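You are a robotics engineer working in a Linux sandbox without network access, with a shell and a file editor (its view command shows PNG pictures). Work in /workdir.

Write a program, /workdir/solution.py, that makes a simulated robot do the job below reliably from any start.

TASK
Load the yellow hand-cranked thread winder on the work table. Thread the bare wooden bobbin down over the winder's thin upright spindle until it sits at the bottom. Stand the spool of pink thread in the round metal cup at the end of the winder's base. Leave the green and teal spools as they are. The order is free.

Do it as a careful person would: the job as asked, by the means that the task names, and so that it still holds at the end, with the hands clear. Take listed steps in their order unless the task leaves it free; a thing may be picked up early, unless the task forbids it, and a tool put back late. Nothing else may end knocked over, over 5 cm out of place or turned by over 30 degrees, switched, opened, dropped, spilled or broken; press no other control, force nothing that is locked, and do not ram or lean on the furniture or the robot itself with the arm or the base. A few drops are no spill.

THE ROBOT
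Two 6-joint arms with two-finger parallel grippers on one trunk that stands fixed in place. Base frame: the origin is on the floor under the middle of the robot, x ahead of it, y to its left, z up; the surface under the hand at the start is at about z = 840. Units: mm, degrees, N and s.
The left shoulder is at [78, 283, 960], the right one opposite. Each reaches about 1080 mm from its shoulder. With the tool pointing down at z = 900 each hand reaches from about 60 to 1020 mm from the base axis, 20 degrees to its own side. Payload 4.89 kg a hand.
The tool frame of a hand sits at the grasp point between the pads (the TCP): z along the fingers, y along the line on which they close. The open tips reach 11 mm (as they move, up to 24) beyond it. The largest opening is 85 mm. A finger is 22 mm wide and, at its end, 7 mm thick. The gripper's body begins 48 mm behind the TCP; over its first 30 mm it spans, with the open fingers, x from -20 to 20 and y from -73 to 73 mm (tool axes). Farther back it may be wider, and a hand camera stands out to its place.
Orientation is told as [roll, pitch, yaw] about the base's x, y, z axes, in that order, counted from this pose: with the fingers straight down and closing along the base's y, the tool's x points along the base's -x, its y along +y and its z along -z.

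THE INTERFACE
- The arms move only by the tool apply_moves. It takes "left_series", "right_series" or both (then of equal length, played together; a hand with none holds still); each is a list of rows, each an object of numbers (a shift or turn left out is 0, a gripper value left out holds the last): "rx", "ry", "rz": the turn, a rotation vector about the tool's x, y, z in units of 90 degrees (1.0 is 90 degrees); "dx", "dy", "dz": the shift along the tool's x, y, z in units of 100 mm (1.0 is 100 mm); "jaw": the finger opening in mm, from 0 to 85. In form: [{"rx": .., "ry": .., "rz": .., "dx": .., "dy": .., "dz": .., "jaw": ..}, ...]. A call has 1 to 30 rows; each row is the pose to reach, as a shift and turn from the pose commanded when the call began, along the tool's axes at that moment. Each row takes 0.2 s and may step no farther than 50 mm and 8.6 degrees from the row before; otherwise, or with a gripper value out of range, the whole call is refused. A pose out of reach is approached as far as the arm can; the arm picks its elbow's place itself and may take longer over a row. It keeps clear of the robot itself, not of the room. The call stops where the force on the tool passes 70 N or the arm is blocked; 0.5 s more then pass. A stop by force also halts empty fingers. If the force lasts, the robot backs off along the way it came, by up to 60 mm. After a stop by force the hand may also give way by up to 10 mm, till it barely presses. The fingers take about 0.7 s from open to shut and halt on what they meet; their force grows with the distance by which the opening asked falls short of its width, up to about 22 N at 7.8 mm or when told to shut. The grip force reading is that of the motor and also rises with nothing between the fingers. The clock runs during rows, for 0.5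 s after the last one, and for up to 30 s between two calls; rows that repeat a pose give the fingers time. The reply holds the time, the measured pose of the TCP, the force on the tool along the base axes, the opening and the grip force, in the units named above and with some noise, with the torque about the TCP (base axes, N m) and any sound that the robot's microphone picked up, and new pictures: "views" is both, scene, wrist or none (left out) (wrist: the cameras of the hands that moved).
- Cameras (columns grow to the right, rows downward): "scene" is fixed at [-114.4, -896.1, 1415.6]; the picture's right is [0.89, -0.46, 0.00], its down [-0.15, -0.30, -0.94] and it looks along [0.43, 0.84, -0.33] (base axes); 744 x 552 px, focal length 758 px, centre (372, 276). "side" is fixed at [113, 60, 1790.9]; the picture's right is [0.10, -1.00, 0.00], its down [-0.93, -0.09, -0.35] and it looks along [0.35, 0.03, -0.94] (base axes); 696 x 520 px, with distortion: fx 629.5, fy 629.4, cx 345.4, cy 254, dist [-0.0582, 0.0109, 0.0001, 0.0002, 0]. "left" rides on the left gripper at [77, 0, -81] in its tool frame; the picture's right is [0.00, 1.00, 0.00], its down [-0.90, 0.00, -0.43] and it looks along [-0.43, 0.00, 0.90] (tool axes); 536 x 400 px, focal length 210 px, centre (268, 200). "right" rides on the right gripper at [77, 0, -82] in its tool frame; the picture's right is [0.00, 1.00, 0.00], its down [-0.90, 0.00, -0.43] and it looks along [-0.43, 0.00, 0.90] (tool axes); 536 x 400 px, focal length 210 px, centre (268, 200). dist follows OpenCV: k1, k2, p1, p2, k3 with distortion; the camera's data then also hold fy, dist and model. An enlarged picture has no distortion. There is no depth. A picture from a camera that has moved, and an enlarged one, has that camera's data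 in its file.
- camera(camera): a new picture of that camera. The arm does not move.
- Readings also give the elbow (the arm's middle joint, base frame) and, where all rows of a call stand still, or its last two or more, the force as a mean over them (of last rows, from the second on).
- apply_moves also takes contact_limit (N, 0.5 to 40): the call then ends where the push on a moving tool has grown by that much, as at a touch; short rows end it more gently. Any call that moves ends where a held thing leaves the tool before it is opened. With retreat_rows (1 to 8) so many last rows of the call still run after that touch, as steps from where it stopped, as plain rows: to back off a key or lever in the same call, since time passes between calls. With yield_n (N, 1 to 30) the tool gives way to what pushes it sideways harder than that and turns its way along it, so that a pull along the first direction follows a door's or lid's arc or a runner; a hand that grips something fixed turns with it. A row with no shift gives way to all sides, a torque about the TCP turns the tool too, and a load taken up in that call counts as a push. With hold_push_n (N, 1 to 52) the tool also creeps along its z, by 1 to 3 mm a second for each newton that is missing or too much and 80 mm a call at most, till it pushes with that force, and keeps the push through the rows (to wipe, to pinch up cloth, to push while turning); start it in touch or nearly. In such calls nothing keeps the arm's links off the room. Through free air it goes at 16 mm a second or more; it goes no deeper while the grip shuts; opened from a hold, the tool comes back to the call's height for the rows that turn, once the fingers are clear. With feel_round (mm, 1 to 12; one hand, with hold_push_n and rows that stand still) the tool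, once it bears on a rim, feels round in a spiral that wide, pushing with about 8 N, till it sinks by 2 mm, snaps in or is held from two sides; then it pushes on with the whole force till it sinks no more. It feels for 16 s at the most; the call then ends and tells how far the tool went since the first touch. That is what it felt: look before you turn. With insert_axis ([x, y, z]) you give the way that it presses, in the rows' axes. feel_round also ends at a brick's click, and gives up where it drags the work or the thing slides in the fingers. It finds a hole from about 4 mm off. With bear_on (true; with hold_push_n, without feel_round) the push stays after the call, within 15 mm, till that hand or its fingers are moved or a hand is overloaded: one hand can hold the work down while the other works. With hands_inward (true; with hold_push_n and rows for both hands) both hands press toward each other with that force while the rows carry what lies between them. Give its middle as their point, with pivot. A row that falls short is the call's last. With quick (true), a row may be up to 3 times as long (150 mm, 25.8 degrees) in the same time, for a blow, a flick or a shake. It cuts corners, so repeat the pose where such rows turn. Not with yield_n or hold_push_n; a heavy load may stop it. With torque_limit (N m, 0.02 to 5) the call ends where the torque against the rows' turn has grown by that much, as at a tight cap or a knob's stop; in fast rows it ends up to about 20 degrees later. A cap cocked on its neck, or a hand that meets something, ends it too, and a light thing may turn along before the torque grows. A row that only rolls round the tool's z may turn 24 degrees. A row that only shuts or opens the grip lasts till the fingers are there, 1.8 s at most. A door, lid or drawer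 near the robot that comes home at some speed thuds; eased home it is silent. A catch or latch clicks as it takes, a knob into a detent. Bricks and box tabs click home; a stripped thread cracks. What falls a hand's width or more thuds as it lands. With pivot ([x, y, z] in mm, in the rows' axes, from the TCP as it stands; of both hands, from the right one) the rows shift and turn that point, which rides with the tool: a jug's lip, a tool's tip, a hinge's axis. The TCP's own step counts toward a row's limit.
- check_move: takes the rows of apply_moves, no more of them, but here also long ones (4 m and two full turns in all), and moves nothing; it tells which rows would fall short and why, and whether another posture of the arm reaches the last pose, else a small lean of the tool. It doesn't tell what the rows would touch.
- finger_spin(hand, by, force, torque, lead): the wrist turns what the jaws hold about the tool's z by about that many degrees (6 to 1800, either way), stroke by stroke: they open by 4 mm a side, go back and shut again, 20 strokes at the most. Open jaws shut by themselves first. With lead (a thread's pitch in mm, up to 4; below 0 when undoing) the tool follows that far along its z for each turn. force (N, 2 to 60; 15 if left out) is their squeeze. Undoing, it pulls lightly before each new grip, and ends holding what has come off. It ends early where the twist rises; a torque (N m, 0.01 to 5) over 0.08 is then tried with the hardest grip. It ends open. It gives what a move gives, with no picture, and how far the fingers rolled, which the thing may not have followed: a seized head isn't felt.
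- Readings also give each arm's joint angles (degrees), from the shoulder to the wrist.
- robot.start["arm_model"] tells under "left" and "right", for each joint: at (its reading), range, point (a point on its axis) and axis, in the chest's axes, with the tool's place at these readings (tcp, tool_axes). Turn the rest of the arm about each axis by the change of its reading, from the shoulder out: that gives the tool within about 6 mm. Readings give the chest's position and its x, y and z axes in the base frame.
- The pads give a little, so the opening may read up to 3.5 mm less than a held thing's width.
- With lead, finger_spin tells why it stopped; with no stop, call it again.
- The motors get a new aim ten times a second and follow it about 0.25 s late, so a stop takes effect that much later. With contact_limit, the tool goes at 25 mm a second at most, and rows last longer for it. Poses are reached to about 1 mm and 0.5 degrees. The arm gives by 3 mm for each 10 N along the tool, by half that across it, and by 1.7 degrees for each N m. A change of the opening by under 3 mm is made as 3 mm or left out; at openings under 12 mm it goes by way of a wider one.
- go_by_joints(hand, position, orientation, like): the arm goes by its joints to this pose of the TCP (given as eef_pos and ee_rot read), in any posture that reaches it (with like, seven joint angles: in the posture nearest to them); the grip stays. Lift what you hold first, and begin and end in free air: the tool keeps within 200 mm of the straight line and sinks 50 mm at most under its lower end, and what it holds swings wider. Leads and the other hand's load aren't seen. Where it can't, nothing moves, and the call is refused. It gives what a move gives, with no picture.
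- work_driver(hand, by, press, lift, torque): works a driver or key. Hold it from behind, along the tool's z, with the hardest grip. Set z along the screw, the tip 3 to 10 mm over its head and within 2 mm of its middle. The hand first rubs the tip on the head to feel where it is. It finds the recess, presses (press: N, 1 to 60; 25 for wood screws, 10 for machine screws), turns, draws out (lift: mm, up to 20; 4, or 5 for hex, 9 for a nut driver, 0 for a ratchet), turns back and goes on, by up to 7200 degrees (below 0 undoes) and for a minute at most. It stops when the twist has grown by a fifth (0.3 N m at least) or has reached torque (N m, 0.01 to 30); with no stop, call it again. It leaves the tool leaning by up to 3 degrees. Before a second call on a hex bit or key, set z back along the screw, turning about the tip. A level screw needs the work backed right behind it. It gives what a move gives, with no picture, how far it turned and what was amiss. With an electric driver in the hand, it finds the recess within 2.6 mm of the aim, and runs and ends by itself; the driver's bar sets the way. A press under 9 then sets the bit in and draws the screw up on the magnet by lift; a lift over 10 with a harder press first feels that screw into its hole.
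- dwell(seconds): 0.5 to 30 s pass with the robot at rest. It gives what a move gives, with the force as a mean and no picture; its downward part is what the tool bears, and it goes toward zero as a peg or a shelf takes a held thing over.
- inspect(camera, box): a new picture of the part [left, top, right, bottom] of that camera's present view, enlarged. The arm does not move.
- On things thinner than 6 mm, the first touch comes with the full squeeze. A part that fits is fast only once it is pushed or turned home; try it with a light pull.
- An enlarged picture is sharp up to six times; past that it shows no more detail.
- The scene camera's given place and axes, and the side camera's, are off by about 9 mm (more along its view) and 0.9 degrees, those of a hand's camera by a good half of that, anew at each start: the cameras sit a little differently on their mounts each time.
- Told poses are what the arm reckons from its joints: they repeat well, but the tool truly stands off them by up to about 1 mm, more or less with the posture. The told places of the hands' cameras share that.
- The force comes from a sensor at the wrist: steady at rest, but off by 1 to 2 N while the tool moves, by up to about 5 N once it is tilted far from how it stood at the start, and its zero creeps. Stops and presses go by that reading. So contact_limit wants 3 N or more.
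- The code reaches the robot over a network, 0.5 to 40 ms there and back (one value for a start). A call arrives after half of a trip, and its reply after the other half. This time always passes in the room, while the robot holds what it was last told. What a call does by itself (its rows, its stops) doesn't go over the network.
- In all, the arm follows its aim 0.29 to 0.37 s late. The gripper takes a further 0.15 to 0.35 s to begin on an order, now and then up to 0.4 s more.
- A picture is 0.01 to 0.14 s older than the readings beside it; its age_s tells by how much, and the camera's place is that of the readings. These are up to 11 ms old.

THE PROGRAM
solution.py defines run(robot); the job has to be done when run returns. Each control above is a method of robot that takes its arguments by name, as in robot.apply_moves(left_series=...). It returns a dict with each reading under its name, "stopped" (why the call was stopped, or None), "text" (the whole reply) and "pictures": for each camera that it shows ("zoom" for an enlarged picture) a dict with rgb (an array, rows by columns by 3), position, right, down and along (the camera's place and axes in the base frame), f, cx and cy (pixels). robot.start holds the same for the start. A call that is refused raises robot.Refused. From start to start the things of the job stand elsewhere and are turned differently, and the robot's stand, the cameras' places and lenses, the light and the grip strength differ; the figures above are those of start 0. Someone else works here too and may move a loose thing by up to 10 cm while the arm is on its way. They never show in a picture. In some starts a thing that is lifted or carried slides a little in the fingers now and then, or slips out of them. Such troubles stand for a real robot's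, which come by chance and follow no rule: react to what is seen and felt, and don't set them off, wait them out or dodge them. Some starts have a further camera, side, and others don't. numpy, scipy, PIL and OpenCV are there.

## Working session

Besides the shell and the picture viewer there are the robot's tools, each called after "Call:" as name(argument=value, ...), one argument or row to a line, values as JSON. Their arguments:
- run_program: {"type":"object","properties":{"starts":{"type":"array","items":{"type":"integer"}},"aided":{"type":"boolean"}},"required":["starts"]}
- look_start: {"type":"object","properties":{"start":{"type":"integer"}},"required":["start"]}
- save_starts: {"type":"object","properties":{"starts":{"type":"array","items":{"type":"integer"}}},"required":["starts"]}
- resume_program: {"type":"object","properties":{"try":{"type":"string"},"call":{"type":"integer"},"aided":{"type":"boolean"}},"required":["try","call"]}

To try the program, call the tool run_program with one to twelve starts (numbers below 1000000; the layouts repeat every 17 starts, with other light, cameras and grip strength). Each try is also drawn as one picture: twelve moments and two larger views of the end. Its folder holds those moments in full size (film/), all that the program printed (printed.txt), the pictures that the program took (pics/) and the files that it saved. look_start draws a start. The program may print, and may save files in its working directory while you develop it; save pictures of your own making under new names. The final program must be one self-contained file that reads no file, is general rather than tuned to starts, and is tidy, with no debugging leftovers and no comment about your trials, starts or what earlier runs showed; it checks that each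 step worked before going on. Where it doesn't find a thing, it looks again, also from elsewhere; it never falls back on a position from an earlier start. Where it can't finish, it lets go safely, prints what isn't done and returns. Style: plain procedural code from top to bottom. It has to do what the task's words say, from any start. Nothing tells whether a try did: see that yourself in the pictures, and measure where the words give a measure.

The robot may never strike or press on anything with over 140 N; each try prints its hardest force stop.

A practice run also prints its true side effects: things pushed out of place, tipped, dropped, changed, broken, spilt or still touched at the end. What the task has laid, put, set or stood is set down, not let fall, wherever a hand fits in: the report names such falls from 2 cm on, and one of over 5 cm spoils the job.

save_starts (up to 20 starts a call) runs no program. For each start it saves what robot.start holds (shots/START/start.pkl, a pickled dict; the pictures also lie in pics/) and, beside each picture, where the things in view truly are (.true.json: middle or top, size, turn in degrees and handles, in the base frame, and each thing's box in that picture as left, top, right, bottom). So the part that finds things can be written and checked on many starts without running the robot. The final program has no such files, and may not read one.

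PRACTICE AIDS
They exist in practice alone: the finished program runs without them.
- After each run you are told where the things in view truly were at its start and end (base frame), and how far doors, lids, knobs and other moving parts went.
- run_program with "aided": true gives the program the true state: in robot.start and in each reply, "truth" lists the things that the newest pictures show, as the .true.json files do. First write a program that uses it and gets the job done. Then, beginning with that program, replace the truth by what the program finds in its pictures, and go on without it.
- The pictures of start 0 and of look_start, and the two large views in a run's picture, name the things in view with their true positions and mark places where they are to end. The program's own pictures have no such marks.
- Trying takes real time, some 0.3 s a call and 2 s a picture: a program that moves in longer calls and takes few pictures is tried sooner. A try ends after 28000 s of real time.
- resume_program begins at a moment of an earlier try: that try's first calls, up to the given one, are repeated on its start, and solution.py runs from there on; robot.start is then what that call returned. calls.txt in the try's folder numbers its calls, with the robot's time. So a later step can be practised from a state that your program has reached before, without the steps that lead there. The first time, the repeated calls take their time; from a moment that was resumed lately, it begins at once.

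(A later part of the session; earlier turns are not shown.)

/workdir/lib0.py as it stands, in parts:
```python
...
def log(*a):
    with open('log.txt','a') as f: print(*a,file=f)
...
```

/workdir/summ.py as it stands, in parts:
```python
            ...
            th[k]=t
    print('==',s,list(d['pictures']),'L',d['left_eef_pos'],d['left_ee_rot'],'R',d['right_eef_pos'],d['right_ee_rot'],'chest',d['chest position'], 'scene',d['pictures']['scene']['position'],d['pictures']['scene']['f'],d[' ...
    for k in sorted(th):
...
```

View /workdir/v/a.png

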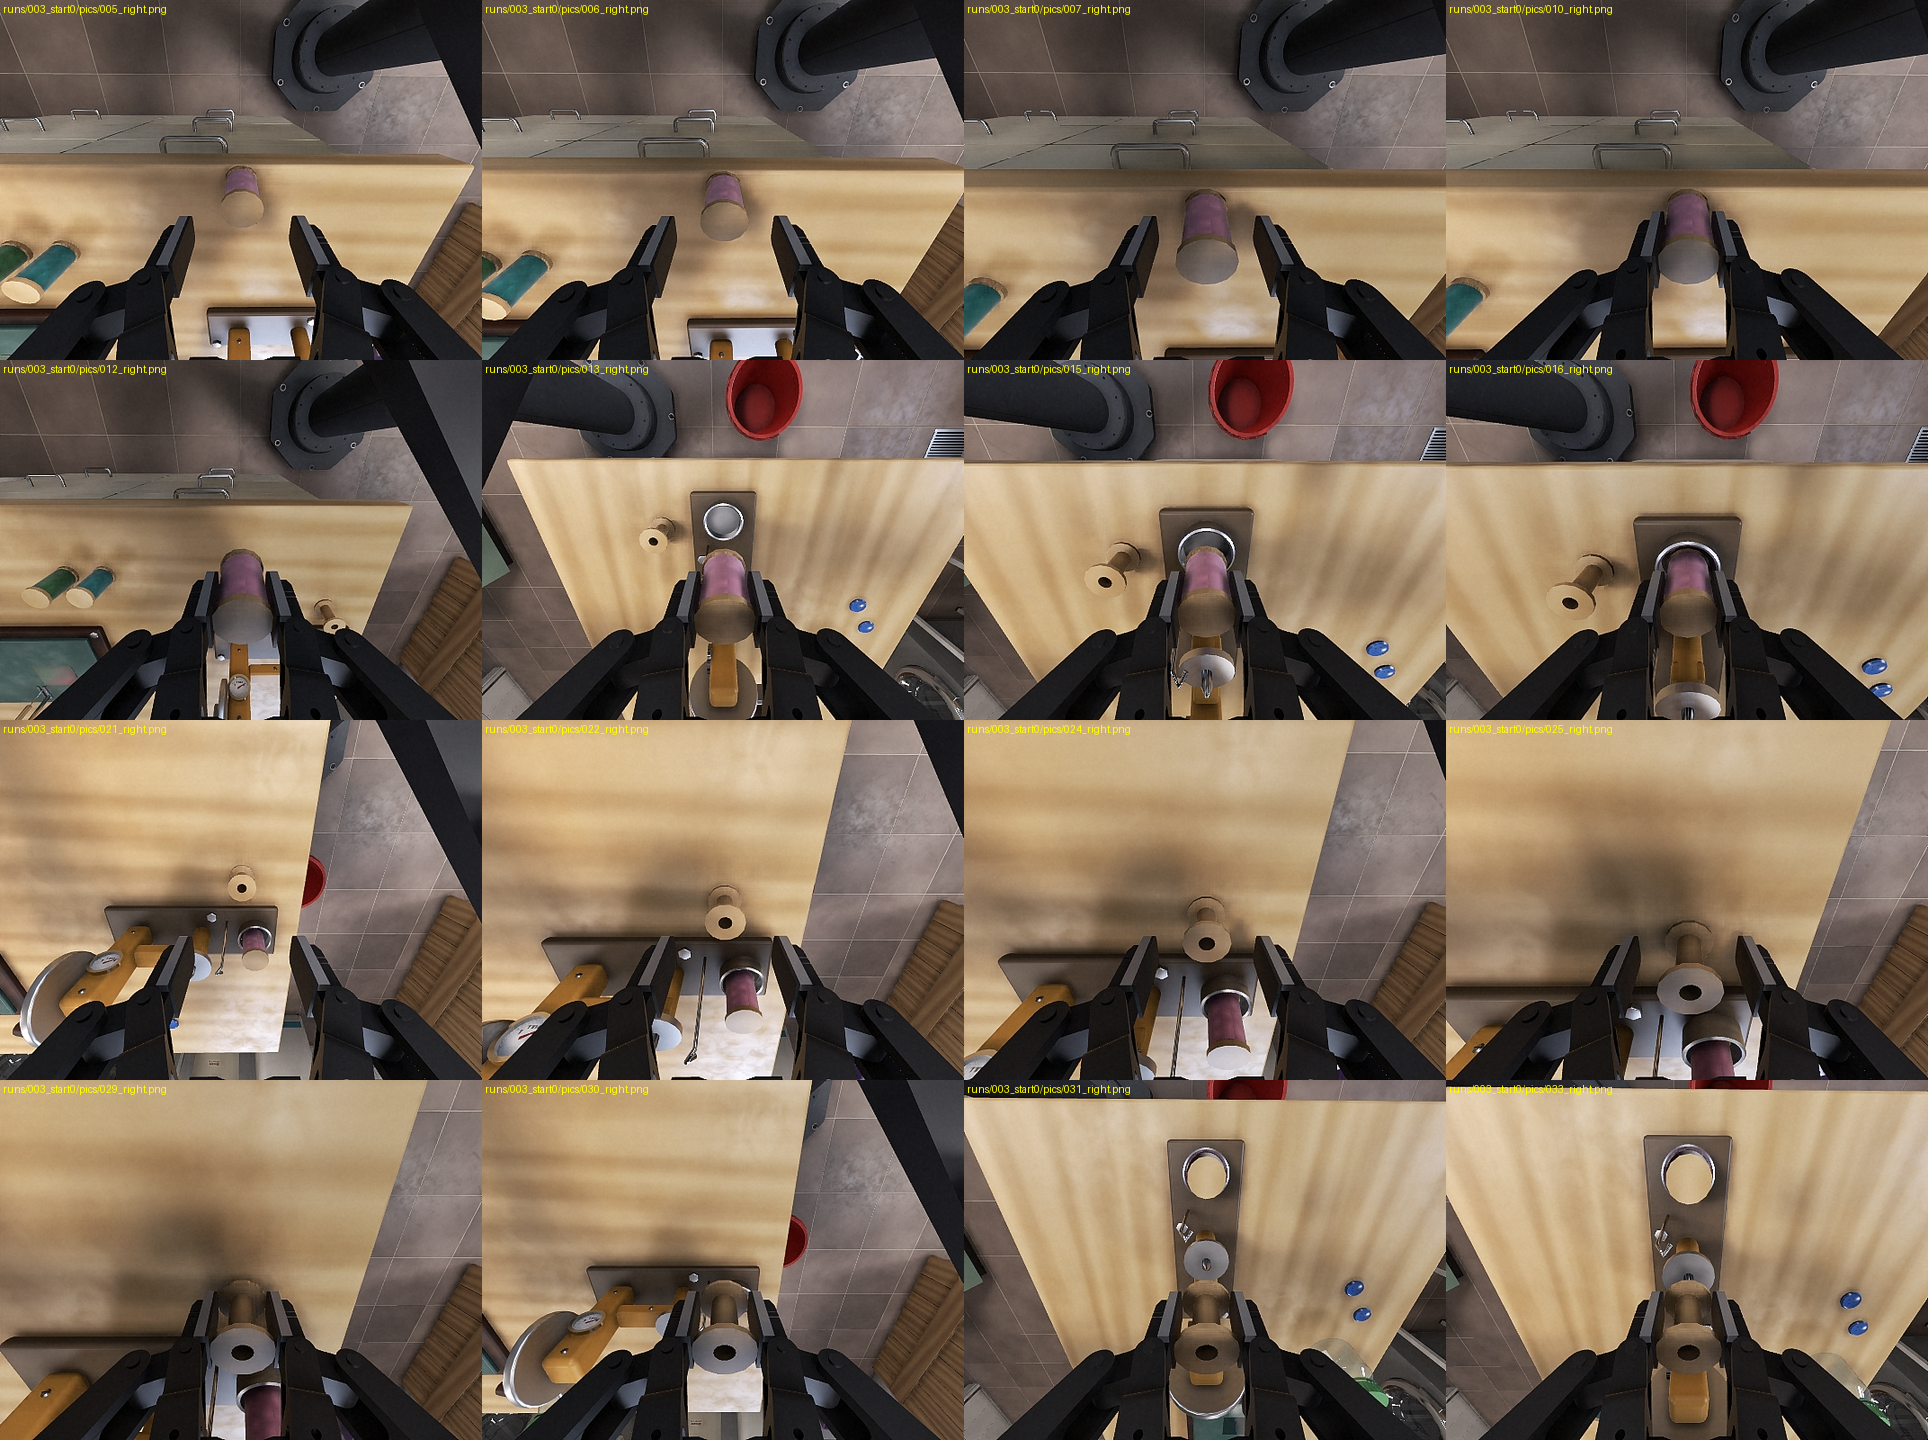

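```bash
cd /workdir; for s in 6 7; do head -12 runs/004_start$s/log.txt | cut -c1-330| sed 's/F \[.*\] w/w/'; echo; done; python3 - <<'E'
import pickle
for s in (6,7,8):
    D=pickle.load(open(f'runs/004_start{s}/data.pkl','rb'))
    for d in D[3:10]: print(s,d['read']['right_joint angles'],d['read']['right_elbow'])
E
```

```text
left [ 450.  520. 1230.] -> [449.1, 519.8, 1230.0] [-0.1, 0.0, -0.1] w 85.0 0.0 t 2.3  []
right [ 400. -150. 1170.] -> [399.5, -149.8, 1169.3] [0.1, -0.1, 0.0] w 85.0 0.1 t 3.7  []
right [ 380.  130. 1170.] -> [379.4, 130.0, 1169.9] [0.0, 0.0, 0.0] w 85.0 0.0 t 6.2  []
right [ 530.    0. 1170.] -> [529.3, -0.2, 1169.9] [0.1, 0.0, 0.0] w 85.0 0.1 t 8.1  []
right [ 532.5  139.  1196. ] -> [532.1, 139.6, 1196.2] [0.0, 0.0, 0.0] w 85.0 0.1 t 9.7  []
right [ 497.5  174.  1036. ] -> [497.5, 174.4, 1036.2] [-0.2, 0.1, 89.9] w 85.0 0.0 t 13.0  []
right [ 557.   198.5 1045. ] -> [544.8, 193.8, 1042.4] [1.3, 15.8, 53.9] w 85.0 0.0 t 15.0  []
right [ 532.5   84.3 1066.4] -> [537.1, 75.0, 1056.2] [23.8, -1.9, 8.5] w 85.0 0.1 t 17.6  []
right [ 497.5  104.  1036. ] -> [500.3, 91.9, 1025.6] [2.1, 3.8, -81.2] w 85.0 0.1 t 21.1  []
right [ 482.1  154.4 1078.3] -> [476.4, 136.2, 1070.8] [4.1, -18.7, -37.6] w 85.0 0.1 t 23.4  []
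right [ 522.2  114.3 1026. ] -> [523.3, 105.8, 1017.2] [4.2, 1.3, -36.3] w 85.0 0.1 t 24.9  []
right [ 496. -110. 1080.] -> [530.4, -122.5, 1055.6] [1.5, -4.2, 53.8] w 85.0 0.1 t 28.4  []

left [ 450.  520. 1230.] -> [450.0, 519.9, 1230.2] [0.0, 0.0, 0.0] w 85.2 0.1 t 1.7  []
right [ 400. -150. 1170.] -> [400.1, -150.0, 1169.5] [0.1, -0.1, 0.0] w 85.2 0.1 t 3.2  []
right [ 380.  130. 1170.] -> [379.4, 130.0, 1169.6] [0.0, 0.0, 0.0] w 85.2 0.1 t 5.7  []
right [ 530.    0. 1170.] -> [529.9, -0.0, 1169.9] [0.1, 0.0, 0.0] w 85.2 0.1 t 7.6  []
right [ 497.  174. 1196.] -> [496.5, 174.0, 1195.7] [0.0, 0.0, 0.0] w 85.2 0.0 t 9.6  []
right [ 462.  209. 1036.] -> [462.3, 209.0, 1036.1] [-0.1, -0.2, 90.1] w 85.2 0.0 t 12.9  []
right [ 521.5  233.5 1045. ] -> [507.4, 226.9, 1041.9] [1.4, 14.9, 56.3] w 85.2 0.2 t 14.8  []
right [ 497.   119.3 1066.4] -> [503.1, 108.4, 1053.6] [24.7, -2.5, 10.7] w 85.2 0.1 t 17.3  []
right [ 462.  139. 1036.] -> [466.0, 124.5, 1023.0] [2.3, 4.5, -79.1] w 85.2 0.0 t 20.8  []
right [ 446.6  189.4 1078.3] -> [439.7, 167.0, 1069.3] [5.3, -18.4, -36.0] w 85.2 0.1 t 23.1  []
right [ 486.7  149.3 1026. ] -> [488.7, 140.1, 1015.7] [4.9, 1.4, -34.3] w 85.2 0.1 t 24.7  []
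right [ 345.  150. 1080.] -> [348.0, 109.6, 1062.8] [1.4, -5.0, 55.8] w 85.2 0.0 t 28.2  []

6 [39.3, 36.4, 0.0, 33.3, 69.7, 90.0, 39.3] [251.0, -255.0, 1302.1]
6 [43.3, 33.6, 0.0, 61.6, 95.3, 90.3, -46.6] [226.0, -254.1, 1314.0]
6 [42.4, 63.6, 0.0, 3.3, 51.1, 91.9, -11.1] [336.0, -157.9, 1149.0]
6 [27.0, 18.5, 0.0, 86.7, 115.0, 68.1, 20.1] [177.1, -353.1, 1363.0]
6 [37.0, 22.6, 0.0, 80.9, 107.2, 87.7, 118.3] [185.9, -315.8, 1352.0]
6 [48.4, 25.4, 0.0, 72.6, 103.6, 108.3, 84.4] [175.9, -279.0, 1343.9]
6 [36.7, 26.4, 0.0, 76.7, 106.7, 87.5, 73.1] [207.1, -301.0, 1340.8]
7 [43.2, 37.6, 0.0, 31.3, 68.9, 90.0, 43.2] [244.0, -237.0, 1297.0]
7 [47.0, 34.8, 0.0, 59.7, 94.8, 89.9, -43.1] [220.0, -237.9, 1309.1]
7 [45.9, 62.7, 0.0, 5.3, 53.1, 91.3, -10.0] [318.0, -143.8, 1155.1]
7 [30.9, 18.3, 0.0, 88.0, 117.6, 67.7, 21.9] [170.9, -344.9, 1363.0]
7 [40.9, 22.9, 0.0, 81.1, 108.2, 87.3, 120.2] [180.1, -306.1, 1351.1]
7 [52.3, 25.7, 0.0, 72.4, 104.3, 108.2, 86.5] [167.0, -270.0, 1343.1]
7 [40.7, 26.6, 0.0, 76.7, 107.7, 87.4, 75.2] [200.1, -290.0, 1339.9]
8 [39.3, 36.4, 0.0, 33.4, 69.7, 90.0, 39.3] [251.2, -254.9, 1302.0]
8 [43.2, 33.6, 0.0, 61.7, 95.2, 90.2, -46.8] [227.2, -254.1, 1314.0]
8 [42.3, 62.4, 0.0, 5.7, 52.5, 91.9, -11.4] [333.8, -161.1, 1157.1]
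8 [27.0, 18.5, 0.0, 86.7, 114.9, 68.1, 19.8] [176.9, -352.8, 1363.1]
8 [36.9, 22.6, 0.0, 80.9, 107.0, 87.5, 118.2] [187.0, -316.2, 1352.0]
8 [48.3, 25.3, 0.0, 72.8, 103.9, 108.1, 84.3] [174.8, -280.0, 1343.9]
8 [36.7, 26.5, 0.0, 76.5, 106.5, 87.6, 72.9] [207.9, -301.0, 1340.0]
```

```bash
cd /workdir; cat > vis.py <<'E'
import cv2
import numpy as np
from scipy.ndimage import map_coordinates
from scipy.optimize import least_squares, minimize
from scipy.spatial.transform import Rotation

UP = np.array([0.0, 0.0, 1.0])
BOBBIN = {"name": "bobbin", "height": 40.0, "solids": [(15.8, -20, -17), (8.0, -17, 17), (15.8, 17, 20)], "rings": [(5.4, -20), (5.4, 20)]}
SPOOL = {"name": "spool", "height": 50.0, "solids": [(15.7, -25, -21), (14.5, -21, 21), (15.7, 21, 25)], "rings": []}
DISC = {"solids": [(20.0, -6, 0)], "rings": []}
CUP = {"solids": [(22.0, -18, 0)], "rings": [(19.0, 0)]}

def unit(v):
    return v / np.linalg.norm(v, axis=-1, keepdims=True)

def make_view(picture, mount=np.zeros(6)):
    axes = np.column_stack([picture["right"], picture["down"], picture["along"]])
    axes = Rotation.from_matrix(axes).as_matrix()
    view = {"told": (np.array(picture["position"], float), axes), "f": picture["f"],
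            "middle": np.array([picture["cx"], picture["cy"]]), "edges": {},
            "log": np.log(picture["rgb"].astype(np.float32) + 12), "rgb": picture["rgb"]}
    return remount(view, mount)

def remount(view, mount):
    place, axes = view["told"]
    return dict(view, place=place + axes @ mount[:3],
                axes=axes @ Rotation.from_rotvec(mount[3:], degrees=True).as_matrix())

def project(view, points):
    local = (points - view["place"]) @ view["axes"]
    return view["f"] * local[..., :2] / np.maximum(local[..., 2:], 1.0) + view["middle"] - 0.5

def sample(image, pixels):
    flat = pixels.reshape(-1, 2).astype(np.float32)
    count = len(flat)
    flat = np.pad(flat, ((0, -count % 1024), (0, 0))).reshape(-1, 1024, 2)
    values = cv2.remap(image, flat, None, cv2.INTER_LINEAR)
    return values.reshape(len(flat) * 1024, -1)[:count].reshape(pixels.shape[:-1] + image.shape[2:])

def edge_field(view, spread):
    spread = round(spread * 2) / 2
    if spread not in view["edges"]:
        if spread:
            field = cv2.GaussianBlur(edge_field(view, 0), (0, 0), spread) * (1 + spread ** 2 / 1.5) ** 0.5
        else:
            smooth = cv2.GaussianBlur(view["log"], (0, 0), 0.9)
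            gx = cv2.Scharr(smooth, -1, 1, 0) / 32
            gy = cv2.Scharr(smooth, -1, 0, 1) / 32
            xx, yy, xy = (gx * gx).mean(2), (gy * gy).mean(2), (gx * gy).mean(2)
            energy = cv2.GaussianBlur(xx + yy, (0, 0), 2.0) + 0.012 ** 2
            field = np.dstack([xx - yy, 2 * xy]) / (2 * energy[..., None])
        view["edges"][spread] = field
    return view["edges"][spread]

def outline(shape, centre, axis, eye, count=32):
    side = unit(np.cross(axis, eye - centre + [1e-3, 2e-3, 0]))
    frame = np.column_stack([np.cross(side, axis), side, axis])
    eye = (eye - centre) @ frame
    angle = (np.arange(count) + 0.5) * 2 * np.pi / count
    radial = np.column_stack([np.cos(angle), np.sin(angle), np.zeros(count)])
    circles = shape["rings"] + [(r, h) for r, low, high in shape["solids"] for h in (low, high)]
    points = [r * radial + h * UP for r, h in circles]
    steps = [r * np.cross(UP, radial) * 2 * np.pi / count for r, h in circles]
    for r, low, high in shape["solids"]:
        if eye[0] > r:
            n = max(1, round((high - low) * count / 100))
            heights = low + (np.arange(n)[:, None] + 0.5) * (high - low) / n
            for sign in (-1, 1):
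                points.append(r * np.array([r / eye[0], sign * np.sqrt(1 - (r / eye[0]) ** 2), 0]) + heights * UP)
                steps.append(np.tile(UP * (high - low) / n, (n, 1)))
    points, steps = np.vstack(points), np.vstack(steps)
    ray = eye - points + 1e-6
    a = (ray[:, :2] ** 2).sum(1)
    nearest = -(points[:, :2] * ray[:, :2]).sum(1) / a
    seen = np.ones(len(points), bool)
    for r, low, high in shape["solids"]:
        half = np.sqrt(np.maximum(nearest ** 2 - ((points[:, :2] ** 2).sum(1) - (r - 0.05) ** 2) / a, 0))
        ends = np.sort((np.array([[low + 0.05], [high - 0.05]]) - points[:, 2]) / ray[:, 2], axis=0)
        seen &= np.minimum(nearest + half, ends[1]) <= np.maximum(np.maximum(nearest - half, ends[0]), 0)
    return centre + points[seen] @ frame.T, steps[seen] @ frame.T

def edge_match(view, shape, centre, axis, shifts, blur=0.0, count=32):
    points, steps = outline(shape, centre, axis, view["place"], count)
    du, dv = (project(view, points + steps / 2) - project(view, points - steps / 2)).T
    length = np.hypot(du, dv) + 1e-6
    weights = np.column_stack([dv * dv - du * du, -2 * du * dv]) / length[:, None] / length.sum()
    scale = view["f"] / max((centre - view["place"]) @ view["axes"][:, 2], 1.0)
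    field = sample(edge_field(view, min(blur * scale, 12)), project(view, points + shifts[:, None]))
    return (field * weights).sum((1, 2))

def lattice(spans, step):
    ticks = [np.arange(-round(s / step), round(s / step) + 1) * step for s in spans]
    return np.stack(np.meshgrid(*ticks, indexing="ij"), -1).reshape(-1, len(spans))

def draw(view,shape,c,a,im=None,col=(0,255,0)):
    im=view['rgb'].copy() if im is None else im
    for u in project(view,outline(shape,c,a,view['place'],64)[0]): cv2.circle(im,(int(u[0]*8),int(u[1]*8)),6,col,-1,cv2.LINE_AA,3)
    return im
E
cat > dat.py <<'E'
import pickle,cv2,numpy as np,glob
from vis import *
def load(run):
    D=pickle.load(open(run+'/data.pkl','rb'))
    for d in D: d['pic']['rgb']=cv2.imdecode(d['pic']['rgb'],1)
    return D
def truth(d,name,key='centre'):
    c=[t for t in d['truth'] if t['name']==name and key in t]
    if name=='thread spool': c=[t for t in c if not (t['yaw']==135 and t['tilt']==0)]
    return np.array(c[0][key]) if c else None
def sheet(ims,out,cols=4,s=1.0):
    ims=[cv2.resize(i,None,fx=s,fy=s,interpolation=cv2.INTER_AREA) for i in ims]
    while len(ims)%cols: ims.append(ims[0]*0)
    cv2.imwrite(out,np.vstack([np.hstack(ims[i:i+cols]) for i in range(0,len(ims),cols)])[...,::-1])
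RUNS=sorted(glob.glob('runs/004_*'))
E
cat > t1.py <<'E'
from dat import *
ims=[]
for run in RUNS:
    D=load(run); sp=truth(D[0],'winder spindle','top'); cup=truth(D[0],'winder spool cup','top')+[0,0,15]
    d=D[4 if len(ims)%2 else 9]; v=make_view(d['pic'])
    ims.append(draw(v,CUP,cup,UP,draw(v,DISC,sp,UP)))
sheet(ims,'v/a.png',4,0.8)
E
python3 t1.py
```

```text
(no output)
```

View /workdir/v/a.png

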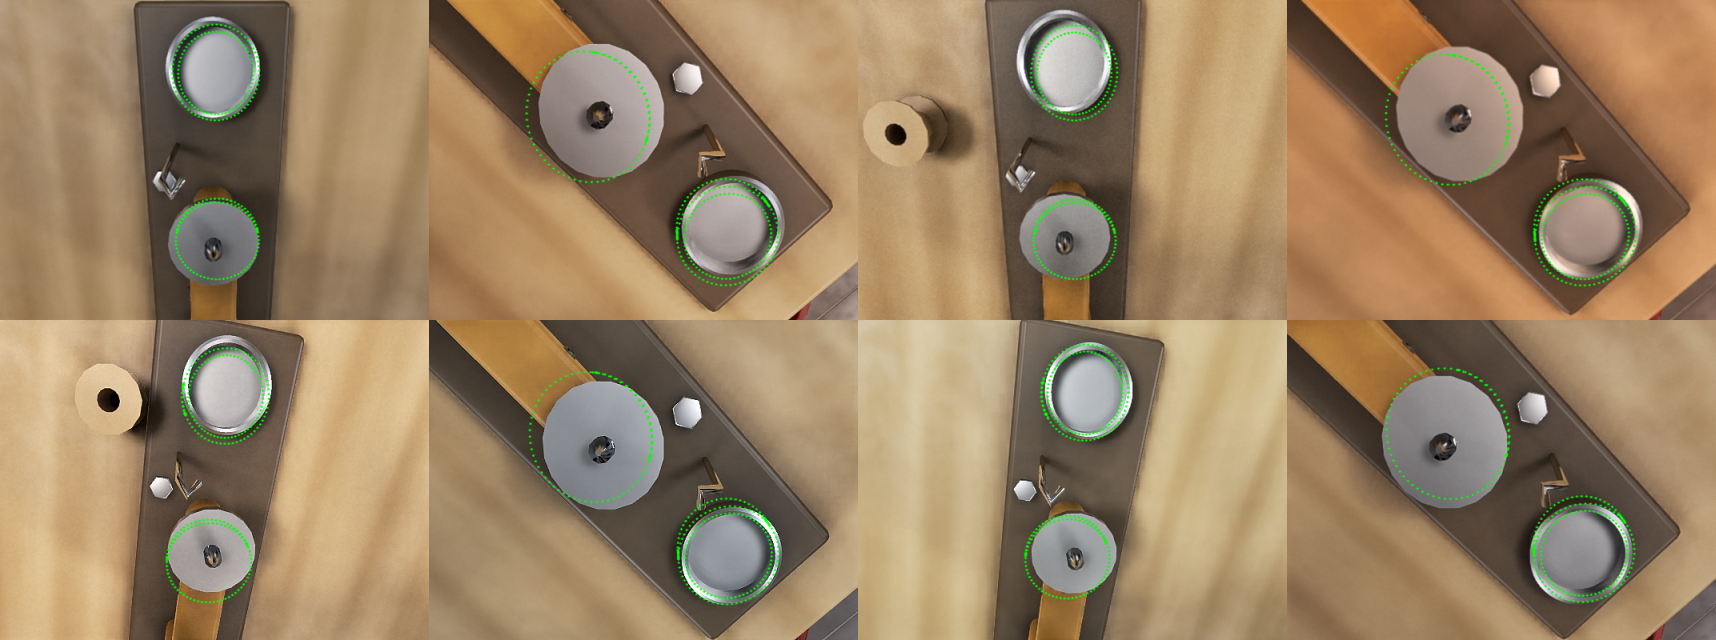

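```bash
cd /workdir; cat >> vis.py <<'E'

def slide_fit(views, shape, centre, axis, spans, step=2.0, frame=np.eye(3), finest=0.1):
    """Shift the model over ever finer grids to where its outline matches best; gives place and match."""
    while True:
        shifts = lattice(spans, step) @ frame.T
        score = np.mean([edge_match(v, shape, centre, axis, shifts, 0.6 * step, 32 if step > 1 else 64) for v in views], 0)
        centre = centre + shifts[score.argmax()]
        if step <= finest:
            return centre, score.max()
        spans = np.minimum(spans, 1.5 * step)
        step /= 2

def calibrate(sights, places):
    """sights: (view, index, seen place in the view's told camera axes)."""
    def errors(x):
        turn = Rotation.from_rotvec(x[3:6], degrees=True).as_matrix()
        out = [x[:3] / 5, x[3:6] / 0.6]
        for (place, axes), index, seen in sights:
            expected = ((x[6:].reshape(-1, 3)[index] - place) @ axes - x[:3]) @ turn
            miss = expected - seen
            along = miss @ unit(seen)
            out += [(miss - along * unit(seen)) / 0.15, [along / 2.0]]
        return np.concatenate(out)
    fit = least_squares(errors, np.concatenate([np.zeros(6), *places]), loss="soft_l1")
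    return fit.x[:6], fit.x[6:].reshape(-1, 3), fit.fun[6:].reshape(-1,4)
E
cat > t2.py <<'E'
from dat import *
import time
np.set_printoptions(precision=2,suppress=True,linewidth=200)
CAL={}
for run in RUNS:
    t=time.time()
    D=load(run); sp=truth(D[0],'winder spindle','top'); cup=truth(D[0],'winder spool cup','top')+[0,0,15]
    S=[];sc=[]
    for d in D[3:10]:
        v=make_view(d['pic'])
        for i,(sh,c) in enumerate(((DISC,sp),(CUP,cup))):
            ray=unit(c-v['place']); side=unit(np.cross(ray,v['axes'][:,0])); fr=np.column_stack([side,np.cross(ray,side),ray*4])
            p,s=slide_fit([v],sh,c,UP,[12,12,3],1.5,fr,0.05)
            S.append((v['told'],i,(p-v['place'])@v['axes'])); sc.append(s)
    m,pl,res=calibrate(S,[sp,cup])
    print(run,m,pl[0]-sp,pl[1]-cup,np.linalg.norm((pl[0]-pl[1])[:2]).round(2),'t',round(time.time()-t,1))
    print('   sc',np.array(sc)); print('   lat',np.linalg.norm(res[:,:3],axis=1)*.15); print('   along',res[:,3]*2)
    CAL[run]=(m,pl)
pickle.dump(CAL,open('cal.pkl','wb'))
E
python3 t2.py
```

```text
runs/004_start1 [-0.62 -2.26 17.64  0.49  0.48  0.22] [-1.55  0.24  0.2 ] [ 1.19 -1.27 -0.86] 69.82 t 0.5
   sc [0.91 0.93 1.05 0.74 0.88 0.42 0.8  0.76 0.88 0.83 0.86 0.71 0.88 0.78]
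   lat [0.68 0.78 0.16 0.36 0.11 5.88 0.37 0.57 0.21 0.11 0.16 0.25 0.37 0.09]
   along [ 6.61  8.74 -1.67  0.39  0.43  0.47 -0.13  2.   -1.16  0.9   1.17  1.71 -1.36  0.23]
runs/004_start2 [-6.66  0.4   5.3  -0.13  2.28 -4.  ] [-0.65  2.62  0.55] [-0.19 -3.01 -1.22] 69.32 t 0.5
   sc [0.95 0.55 1.12 0.44 0.88 0.44 0.85 0.79 0.91 0.67 0.89 0.79 0.93 0.82]
   lat [0.19 2.41 0.2  1.57 0.06 3.88 0.12 0.56 0.3  0.2  0.17 2.35 0.03 1.41]
   along [  4.83   6.88  -1.9    0.9   -0.83   4.26  -0.69   1.48  -2.62 -12.02  -1.43   1.22  -2.73   0.57]
runs/004_start3 [-0.73  0.42 19.98  0.56  2.17 -3.46] [-0.41  2.14 -0.06] [-0.15 -3.26 -2.35] 69.64 t 0.6
   sc [0.9  0.6  1.03 0.42 0.87 0.42 0.8  0.74 0.88 0.57 0.85 0.74 0.87 0.83]
   lat [0.35 1.58 0.32 1.5  0.17 4.06 0.03 0.28 0.23 0.72 0.29 2.07 0.29 1.47]
   along [  6.85 -19.49  -1.08   1.72  -0.06   4.12   0.62   2.92  -1.04 -14.86   1.04   3.02  -1.26   1.63]
runs/004_start5 [-5.87 -2.09  5.98 -0.28  0.91 -1.11] [-0.44 -0.03  0.17] [ 1.26 -2.63 -1.09] 69.8 t 0.5
   sc [0.87 0.81 1.   0.68 0.82 0.4  0.74 0.69 0.8  0.82 0.8  0.66 0.82 0.58]
   lat [0.78 0.63 0.1  0.37 0.09 5.58 0.15 0.28 0.29 0.4  0.29 0.09 0.67 2.08]
   along [  6.97   8.75  -0.66   0.25   0.82   0.17  -0.08   1.67  -0.7    1.39   1.37   0.52  -1.05 -17.37]
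runs/004_start6 [-2.63  2.47  6.62 -0.02  1.41 -3.09] [-0.57  3.43  0.33] [-0.96 -1.55 -0.35] 69.66 t 0.5
   sc [0.99 1.05 1.16 0.85 1.02 0.42 0.9  0.7  0.94 0.47 0.94 0.51 0.98 1.05]
   lat [0.85 1.07 0.14 0.74 0.09 5.14 0.09 0.03 0.05 3.42 0.11 0.48 0.24 0.7 ]
   along [  5.96   8.39  -0.3    1.05   0.03   6.37   0.82   2.17  -0.43  -7.12   0.27 -21.19  -1.15   0.28]
runs/004_start7 [-3.1   2.42  2.22  1.09  0.87 -2.77] [-0.51  2.39  0.43] [ 0.29 -2.7  -1.35] 69.45 t 0.5
   sc [0.97 0.5  1.14 0.83 1.14 0.4  0.89 0.7  0.95 0.95 0.91 0.8  0.97 1.01]
   lat [0.91 1.42 0.43 0.09 0.45 3.94 0.12 0.5  0.29 0.19 0.23 0.44 0.21 0.04]
   along [ 4.36  8.1  -2.09  0.12 -2.07 -2.57 -0.08  2.08 -3.09  0.61 -1.77  2.25 -3.48 -0.04]
runs/004_start8 [-2.91  1.07  3.51 -0.18  0.76 -2.63] [0.61 2.05 0.57] [ 1.08 -2.19 -1.77] 69.52 t 0.5
   sc [0.96 0.54 1.13 0.44 1.03 0.43 0.86 0.7  0.91 0.5  0.9  0.76 0.96 0.98]
   lat [0.22 2.38 0.27 1.51 0.58 2.9  0.03 0.82 0.13 3.03 0.36 1.74 0.2  1.49]
   along [ 4.91  6.89 -1.72  1.06 -0.96  7.13 -0.14  3.12 -2.43 -7.72 -1.68  2.64 -2.61  1.22]
runs/004_start9 [-0.58 -2.21  6.22  0.31  0.51 -0.11] [-0.42  1.87 -0.34] [ 0.4  -1.11 -1.45] 70.15 t 0.5
   sc [0.91 0.95 1.03 0.81 0.88 0.42 0.82 0.79 0.9  0.61 0.89 0.73 0.9  0.83]
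   lat [0.71 0.44 0.23 0.49 0.27 5.87 0.17 0.29 0.18 1.17 0.04 0.3  0.89 0.33]
   along [  6.07   8.53  -0.96   0.64   0.8    2.42   0.12   1.87  -1.78 -11.9    0.69   1.91  -1.38   0.14]
```

```bash
cd /workdir; cat > t3.py <<'E'
from dat import *
ims=[]
for run in (RUNS[0],RUNS[4]):
    D=load(run); sp=truth(D[0],'winder spindle','top'); cup=truth(D[0],'winder spool cup','top')+[0,0,15]
    for k in (4,5,6,8):
        v=make_view(D[k]['pic']); u=project(v,cup)
        M=np.float32([[2.5,0,200-2.5*u[0]],[0,2.5,200-2.5*u[1]]])
        ims.append(cv2.warpAffine(v['rgb'],M,(400,400),flags=cv2.INTER_CUBIC))
sheet(ims,'v/a.png',4,1)
E
python3 t3.py
```

```text
(no output)
```

View /workdir/v/a.png

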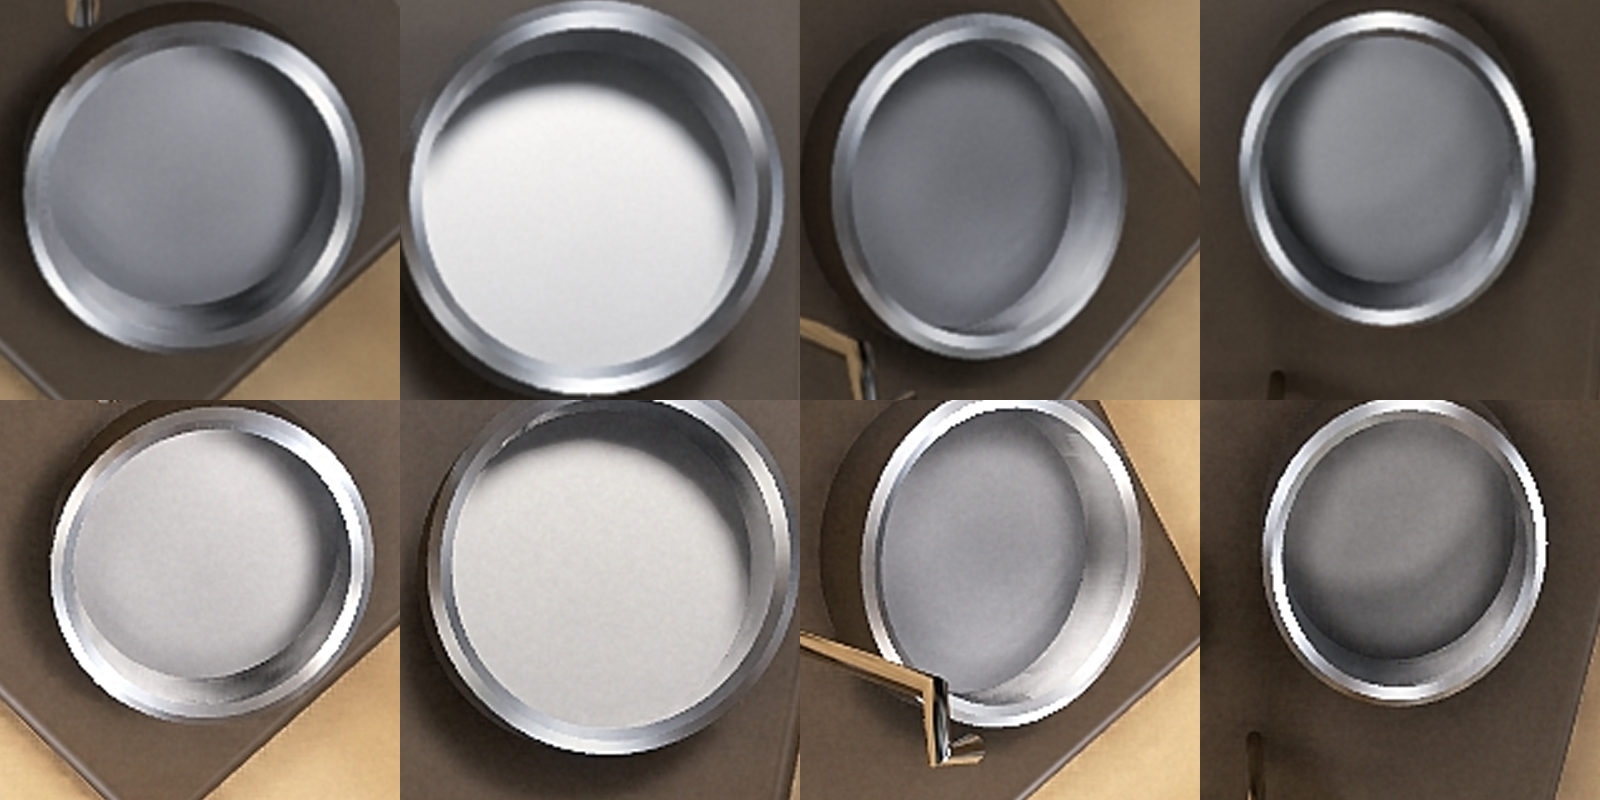

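```bash
cd /workdir; python3 - <<'E'
import re
s=open('vis.py').read()
s=s.replace('''"log": np.log(picture["rgb"].astype(np.float32) + 12), "rgb": picture["rgb"]}''','''"rgb": picture["rgb"].astype(np.float32)}''')
s=s.replace('''smooth = cv2.GaussianBlur(view["log"], (0, 0), 0.9)''','''smooth = cv2.GaussianBlur(view["rgb"], (0, 0), 0.9)
            level = cv2.GaussianBlur(view["rgb"], (0, 0), 4.0) + 25''')
s=s.replace("1, 0) / 32","1, 0) / 32 / level").replace("0, 1) / 32","0, 1) / 32 / level").replace("0.012 ** 2","0.010 ** 2")
s=s.replace("im=view['rgb'].copy()","im=view['rgb'].astype(np.uint8)")
open('vis.py','w').write(s)
E
cat > t2.py <<'E'
from dat import *
import time
np.set_printoptions(precision=2,suppress=True,linewidth=200)
CAL={}
DISC['solids']=[(19.9,-6,0)]
for run in RUNS:
    t=time.time()
    D=load(run); sp=truth(D[0],'winder spindle','top'); cup=truth(D[0],'winder spool cup','top')+[0,0,15]
    S=[];sc=[]
    for d in D[3:10]:
        v=make_view(d['pic'])
        for i,(sh,c) in enumerate(((DISC,sp),)):
            ray=unit(c-v['place']); side=unit(np.cross(ray,v['axes'][:,0])); fr=np.column_stack([side,np.cross(ray,side),ray*4])
            p,s=slide_fit([v],sh,c,UP,[12,12,3],1.5,fr,0.05)
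            S.append((v['told'],i,(p-v['place'])@v['axes'])); sc.append(s)
    m,pl,res=calibrate(S,[sp])
    print(run,m,pl[0]-sp,'lat',np.linalg.norm(res[:,:3],axis=1)*.15,'along',res[:,3]*2)
    CAL[run]=(m,pl)
pickle.dump(CAL,open('cal.pkl','wb'))
E
python3 t2.py
```

```text
runs/004_start1 [-1.34 -1.37 17.94  0.73  0.71  0.21] [-1.62  0.45  0.39] lat [0.02 0.08 0.13 0.4  0.06 0.12 0.12] along [ 7.8  -0.76  0.98  0.44 -0.75  1.31 -0.91]
runs/004_start2 [-4.04  0.18  4.78 -0.15  0.41  0.11] [-2.43  0.54  0.55] lat [0.04 0.07 0.08 0.14 0.08 0.22 0.13] along [ 7.26 -0.63  1.57 -0.12 -1.03  0.37 -1.18]
runs/004_start3 [ 1.    0.97 20.91  0.75  0.63  0.02] [-2.11  0.49 -0.28] lat [0.04 0.1  0.07 0.1  0.07 0.43 0.25] along [ 7.98 -0.63  1.08  0.3  -0.68  1.51 -1.2 ]
runs/004_start5 [-5.85 -1.13  6.81  0.02  0.65  0.02] [-1.14 -0.31  0.36] lat [0.04 0.03 0.17 0.08 0.32 0.59 0.4 ] along [ 7.44 -0.61  1.3  -0.24 -0.66  1.3  -1.37]
runs/004_start6 [-1.42  2.83  8.08  0.23  0.21 -0.03] [-1.98  2.16  0.11] lat [0.01 0.13 0.13 0.17 0.09 0.07 0.17] along [ 7.23 -0.07  0.84  0.28 -0.6   0.61 -1.32]
runs/004_start7 [-2.47  1.5   1.19  0.84 -0.08  0.12] [-1.47  1.    0.52] lat [0.05 0.3  0.34 0.07 0.14 0.34 0.18] along [ 7.41 -0.38  0.31  1.46 -0.96  0.76 -1.27]
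runs/004_start8 [-1.64  1.32  3.09 -0.13 -0.28 -0.23] [-0.35  0.78  0.68] lat [0.01 0.21 0.3  0.32 0.03 0.3  0.13] along [ 7.32 -0.28  1.07  0.74 -1.01  0.64 -1.46]
runs/004_start9 [-1.16 -1.43  7.19  0.59  0.62  0.07] [-0.66  1.97 -0.57] lat [0.06 0.08 0.18 0.2  0.28 0.17 0.74] along [ 7.16 -0.52  1.32  0.34 -1.29  1.02 -1.06]
```

```bash
cd /workdir; cat > t4.py <<'E'
from dat import *
np.set_printoptions(precision=2,suppress=True,linewidth=200)
CAL=pickle.load(open('cal.pkl','rb'))
tot=0;tot2=0
rs=np.arange(16,25,.25); zs=np.arange(850,876,.5)
for run in RUNS:
    D=load(run); sp=truth(D[0],'winder spindle','top'); cup=truth(D[0],'winder spool cup','top')+[0,0,15]
    m,pl=CAL[run]
    V=[make_view(d['pic'],m) for d in D[3:10]]
    best=(0,)
    for r in (18.5,19,19.5,22,22.5):
        c,s=slide_fit(V,{'solids':[],'rings':[(r,0)]},cup,UP,[4,4,6],1)
        best=max(best,(s,r,c),key=lambda a:a[0])
    c=best[2]
    print(run,best[:2],c-cup,pl[0]-sp,np.linalg.norm((c-pl[0])[:2]))
    sh=np.column_stack([zs*0,zs*0,zs-c[2]-(pl[0][2]-916)*0])
    tot=tot+np.array([np.mean([edge_match(v,{'solids':[],'rings':[(r,0)]},c,UP,sh,0,64) for v in V],0) for r in rs])
from scipy.ndimage import maximum_filter
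tot/=len(RUNS)
for i,j in zip(*np.where((tot==maximum_filter(tot,3))&(tot>.15))): print(rs[i],zs[j],tot[i,j])
E
python3 t4.py
```

```text
runs/004_start1 (np.float64(0.5300391723128611), 22) [ 1.12 -1.06 -1.06] [-1.62  0.45  0.39] 69.82458583208611
runs/004_start2 (np.float64(0.6196795697217571), 22) [ 0.38 -1.94 -0.75] [-2.43  0.54  0.55] 69.80719206382132
runs/004_start3 (np.float64(0.5323988602360444), 22) [ 0.38 -2.56 -1.81] [-2.11  0.49 -0.28] 69.62111233808288
runs/004_start5 (np.float64(0.5704113087724413), 22) [ 1.56 -2.12 -0.75] [-1.14 -0.31  0.36] 69.6352064252911
runs/004_start6 (np.float64(0.7025065619539292), 22) [-0.19 -0.38 -0.31] [-1.98  2.16  0.11] 69.77102421108914
runs/004_start7 (np.float64(0.658538761145003), 22) [ 1.5  -1.38 -0.38] [-1.47  1.    0.52] 69.76193196913736
runs/004_start8 (np.float64(0.65990111510408), 22) [ 1.   -2.25 -0.69] [-0.35  0.78  0.68] 69.73554390180018
runs/004_start9 (np.float64(0.60930794544755), 22) [ 0.06 -1.06 -1.06] [-0.66  1.97 -0.57] 70.18513334262842
16.0 857.0 0.30198010721490404
16.0 865.0 0.27551194496054837
16.0 869.0 0.23090666422012185
16.5 854.5 0.306265432325296
16.75 875.5 0.22088621511554296
18.25 875.5 0.337542612675415
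18.75 858.5 0.3622001090595475
19.0 869.5 0.484745490020853
19.5 855.5 0.3862959367109327
20.0 850.0 0.3575298949446348
20.25 874.0 0.3751505895439638
20.75 872.0 0.40122397666707416
20.75 875.5 0.37508022201451824
21.25 863.5 0.37974636840646153
21.5 850.0 0.3460220162170113
21.5 873.5 0.3910273609469227
22.0 869.5 0.602097939147185
23.0 858.0 0.3806672796579354
23.5 875.5 0.23286854564580364
24.75 857.5 0.24723191993880886
24.75 870.0 0.18284191442403816
24.75 875.5 0.16256625605787986
```

```bash
cd /workdir; for r in 20.7 20.9; do sed -i "s/^DISC\['solids'\]=.*/DISC['solids']=[($r,-6,0)]/" t2.py; python3 t2.py; done; sed -i 's/(18.5,19,19.5,22,22.5)/(19.5,20,22.75,23,23.25)/' t4.py; python3 t4.py
```

```text
runs/004_start1 [-0.89 -0.71  9.95  0.33  0.53  0.27] [-0.7  -0.63  0.45] lat [0.03 0.05 0.07 0.24 0.03 0.19 0.05] along [ 2.   -0.61  0.01 -0.44 -0.15  0.72  0.08]
runs/004_start2 [-3.69  0.72 -3.7  -0.56  0.25  0.14] [-1.49 -0.56  0.53] lat [0.03 0.01 0.08 0.27 0.1  0.07 0.13] along [ 1.41 -0.37  0.71 -1.04 -0.82 -0.62 -0.39]
runs/004_start3 [ 1.58  1.78 13.03  0.37  0.45  0.02] [-1.16 -0.57 -0.3 ] lat [0.05 0.06 0.04 0.17 0.08 0.25 0.19] along [ 2.18 -0.43  0.5  -0.76 -0.11  0.51 -0.05]
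runs/004_start5 [-5.65 -0.48 -1.53 -0.37  0.52  0.01] [-0.15 -1.32  0.26] lat [0.05 0.04 0.12 0.19 0.45 0.41 0.16] along [ 1.76 -0.55  0.39 -1.17 -0.29  0.45 -0.25]
runs/004_start6 [-1.14  3.71 -0.22 -0.15  0.07  0.04] [-1.06  1.19  0.33] lat [0.03 0.03 0.04 0.12 0.08 0.16 0.11] along [ 1.4  -0.11 -0.05 -0.74 -0.06 -0.06 -0.45]
runs/004_start7 [-2.36  2.19 -7.32  0.44 -0.23  0.31] [-0.58  0.01  0.73] lat [0.09 0.22 0.27 0.06 0.12 0.26 0.03] along [ 1.18 -0.49 -0.63  0.19 -0.21  0.07 -0.21]
runs/004_start8 [-1.49  1.92 -5.39 -0.54 -0.38 -0.21] [ 0.64 -0.17  0.74] lat [0.02 0.16 0.36 0.18 0.02 0.18 0.05] along [ 1.2  -0.26  0.42 -0.17 -0.51 -0.29 -0.25]
runs/004_start9 [-0.69 -0.74 -1.12  0.21  0.47  0.06] [ 0.33  0.94 -0.6 ] lat [0.05 0.06 0.2  0.25 0.41 0.06 0.48] along [ 1.6  -0.32  0.55 -0.48 -0.67  0.27 -0.22]
runs/004_start1 [-0.76 -0.5   7.83  0.24  0.49  0.27] [-0.41 -0.92  0.41] lat [0.04 0.05 0.06 0.19 0.04 0.21 0.07] along [ 0.64 -0.58  0.13 -0.7   0.23  0.49  0.52]
runs/004_start2 [-3.6   0.9  -5.92 -0.65  0.22  0.14] [-1.25 -0.84  0.54] lat [0.03 0.04 0.08 0.32 0.11 0.06 0.14] along [ 0.09 -0.3   0.87 -1.28 -0.58 -0.44 -0.1 ]
runs/004_start3 [ 1.74  1.97 10.94  0.27  0.41  0.01] [-0.92 -0.85 -0.29] lat [0.05 0.05 0.05 0.21 0.07 0.22 0.18] along [ 1.11 -0.3   0.55 -0.93 -0.01  0.56  0.11]
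runs/004_start5 [-5.64 -0.4  -3.8  -0.5   0.5   0.  ] [ 0.13 -1.6   0.3 ] lat [0.05 0.03 0.12 0.22 0.44 0.33 0.14] along [ 0.43 -0.33  0.33 -1.21 -0.04  0.27  0.06]
runs/004_start6 [-1.12  3.94 -2.4  -0.24  0.05  0.07] [-0.8   0.92  0.35] lat [0.03 0.02 0.04 0.12 0.05 0.16 0.1 ] along [-0.16 -0.09  0.04 -0.88  0.32 -0.13 -0.04]
runs/004_start7 [-2.3   2.41 -9.77  0.34 -0.27  0.36] [-0.35 -0.28  0.91] lat [0.1  0.22 0.23 0.1  0.1  0.29 0.05] along [-0.08 -0.37 -0.43  0.17 -0.09  0.14  0.13]
runs/004_start8 [-1.45  2.08 -7.74 -0.66 -0.42 -0.19] [ 0.91 -0.44  0.85] lat [0.02 0.14 0.3  0.15 0.05 0.15 0.06] along [ 0.1  -0.18  0.4  -0.4  -0.05 -0.44  0.06]
runs/004_start9 [-0.55 -0.55 -3.32  0.12  0.43  0.05] [ 0.59  0.67 -0.65] lat [0.05 0.05 0.21 0.28 0.43 0.04 0.41] along [ 0.34 -0.19  0.58 -0.65 -0.58  0.3   0.11]
runs/004_start1 (np.float64(0.7796192017930695), 23) [ 0.06 -0.19 -1.44] [-0.41 -0.92  0.41] 73.01258864328149
runs/004_start2 (np.float64(0.8646740285465897), 23) [-0.62 -0.88 -1.62] [-1.25 -0.84  0.54] 73.07252588951819
runs/004_start3 (np.float64(0.803160131138921), 23) [-0.81 -1.56 -2.38] [-0.92 -0.85 -0.29] 72.95498858147896
runs/004_start5 (np.float64(0.7873990993580867), 23.25) [ 0.56 -1.12 -2.12] [ 0.13 -1.6   0.3 ] 72.85846491405353
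runs/004_start6 (np.float64(0.9878426369531904), 23) [-1.12  0.94 -1.62] [-0.8   0.92  0.35] 73.07966542009956
runs/004_start7 (np.float64(0.8877921946517052), 23) [ 0.5  -0.12 -1.31] [-0.35 -0.28  0.91] 73.04876348704968
runs/004_start8 (np.float64(0.8697083262486436), 23) [-0.12 -1.19 -0.94] [ 0.91 -0.44  0.85] 73.0359728027016
runs/004_start9 (np.float64(0.7991743190068755), 23.25) [-0.69 -0.31 -2.94] [ 0.59  0.67 -0.65] 73.04245658900432
16.0 865.0 0.3034116141108707
16.25 857.5 0.3252108385721023
16.75 854.0 0.3203506309079316
19.75 856.5 0.47819075074326006
19.75 868.5 0.6670368274949121
20.0 855.0 0.48025818132212683
21.25 858.5 0.3199979478746537
21.5 869.5 0.49339938949082374
22.0 862.0 0.34223338346623794
23.0 852.5 0.40118016635093
23.0 868.5 0.8274542887999904
23.25 853.5 0.40132128621804897
24.0 858.0 0.37941656347340996
24.75 853.0 0.2963823427042192
24.75 875.5 0.18691153413715458
```

```bash
cd /workdir; sed -i 's/^DISC = .*/DISC = {"solids": [(20.9, -6, 0)], "rings": []}/; s/^CUP = .*/CUP = {"solids": [(23.0, -16.5, 0)], "rings": [(19.8, 0)]}/' vis.py
cat > t5.py <<'E'
from dat import *
np.set_printoptions(precision=2,suppress=True,linewidth=200)
CAL=pickle.load(open('cal.pkl','rb'))
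for name,sh in (('wooden bobbin',BOBBIN),('thread spool',SPOOL)):
    items=[]
    for run in RUNS:
        D=load(run); m,pl=CAL[run]
        for d in D:
            if d['tag'] in ('between '+name,'held '+name,'overzoom '+name) and truth(d,name) is not None:
                v=make_view(d['pic'],m); c=truth(d,name)
                if np.linalg.norm(c-v['place'])>170 or np.abs(project(v,c)-[268,200]).max()>90: continue
                p,s=slide_fit([v],sh,c,UP,[4,4,4],1)
                if s>.4: items.append([v,p,c,s])
    print(name,len(items),np.mean([i[3] for i in items]))
    def mk(x):
        H=sh['height']/2
        return dict(sh,solids=[(x[0],-H,-H+x[1]),(x[2],-H+x[1],H-x[1]),(x[0],H-x[1],H)],rings=[(x[3],H),(x[3],-H)] if len(x)>3 else [])
    x=[15.8,3,8,5.4] if sh is BOBBIN else [15.7,4,14.5]
    sub=items[::2]
    for it in range(3):
        for k in range(len(x)):
            res=[]
            for dx in (-.4,-.2,-.1,0,.1,.2,.4):
                y=list(x);y[k]+=dx
                res.append((np.mean([slide_fit([i[0]],mk(y),i[1],UP,[.5,.5,.5],.25)[1] for i in sub]),y))
            x=max(res)[1]
        for i in items: i[1],i[3]=slide_fit([i[0]],mk(x),i[1],UP,[2,2,2],.5)
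        print(np.array(x),max(res)[0])
    e=np.array([(i[1]-i[2]) for i in items]); print(e.mean(0),e.std(0))
    sheet([draw(i[0],mk(x),i[1],UP)[:,68:468] for i in items[::max(1,len(items)//8)][:8]],'v/a.png' if sh is BOBBIN else 'v/b.png',8,0.6)
cv2.imwrite('v/a.png',np.vstack([cv2.imread('v/a.png'),cv2.imread('v/b.png')]))
E
python3 t5.py
```

```text
wooden bobbin 32 0.6335977372269115
[15.8  3.   7.8  5.3] 0.6276557837065488
[15.7  3.1  7.7  5.3] 0.6292461988347862
[15.7  3.1  7.8  5.3] 0.6293161173306607
[-0.21 -0.63  0.01] [0.69 0.89 0.74]
thread spool 29 0.5686407559261535
[15.9  4.  14.5] 0.5789535050495002
[15.9  4.  14.5] 0.5790107748645614
[15.9  4.  14.5] 0.5789691054514339
[ 0.47 -0.28 -0.77] [0.56 0.86 0.71]
```

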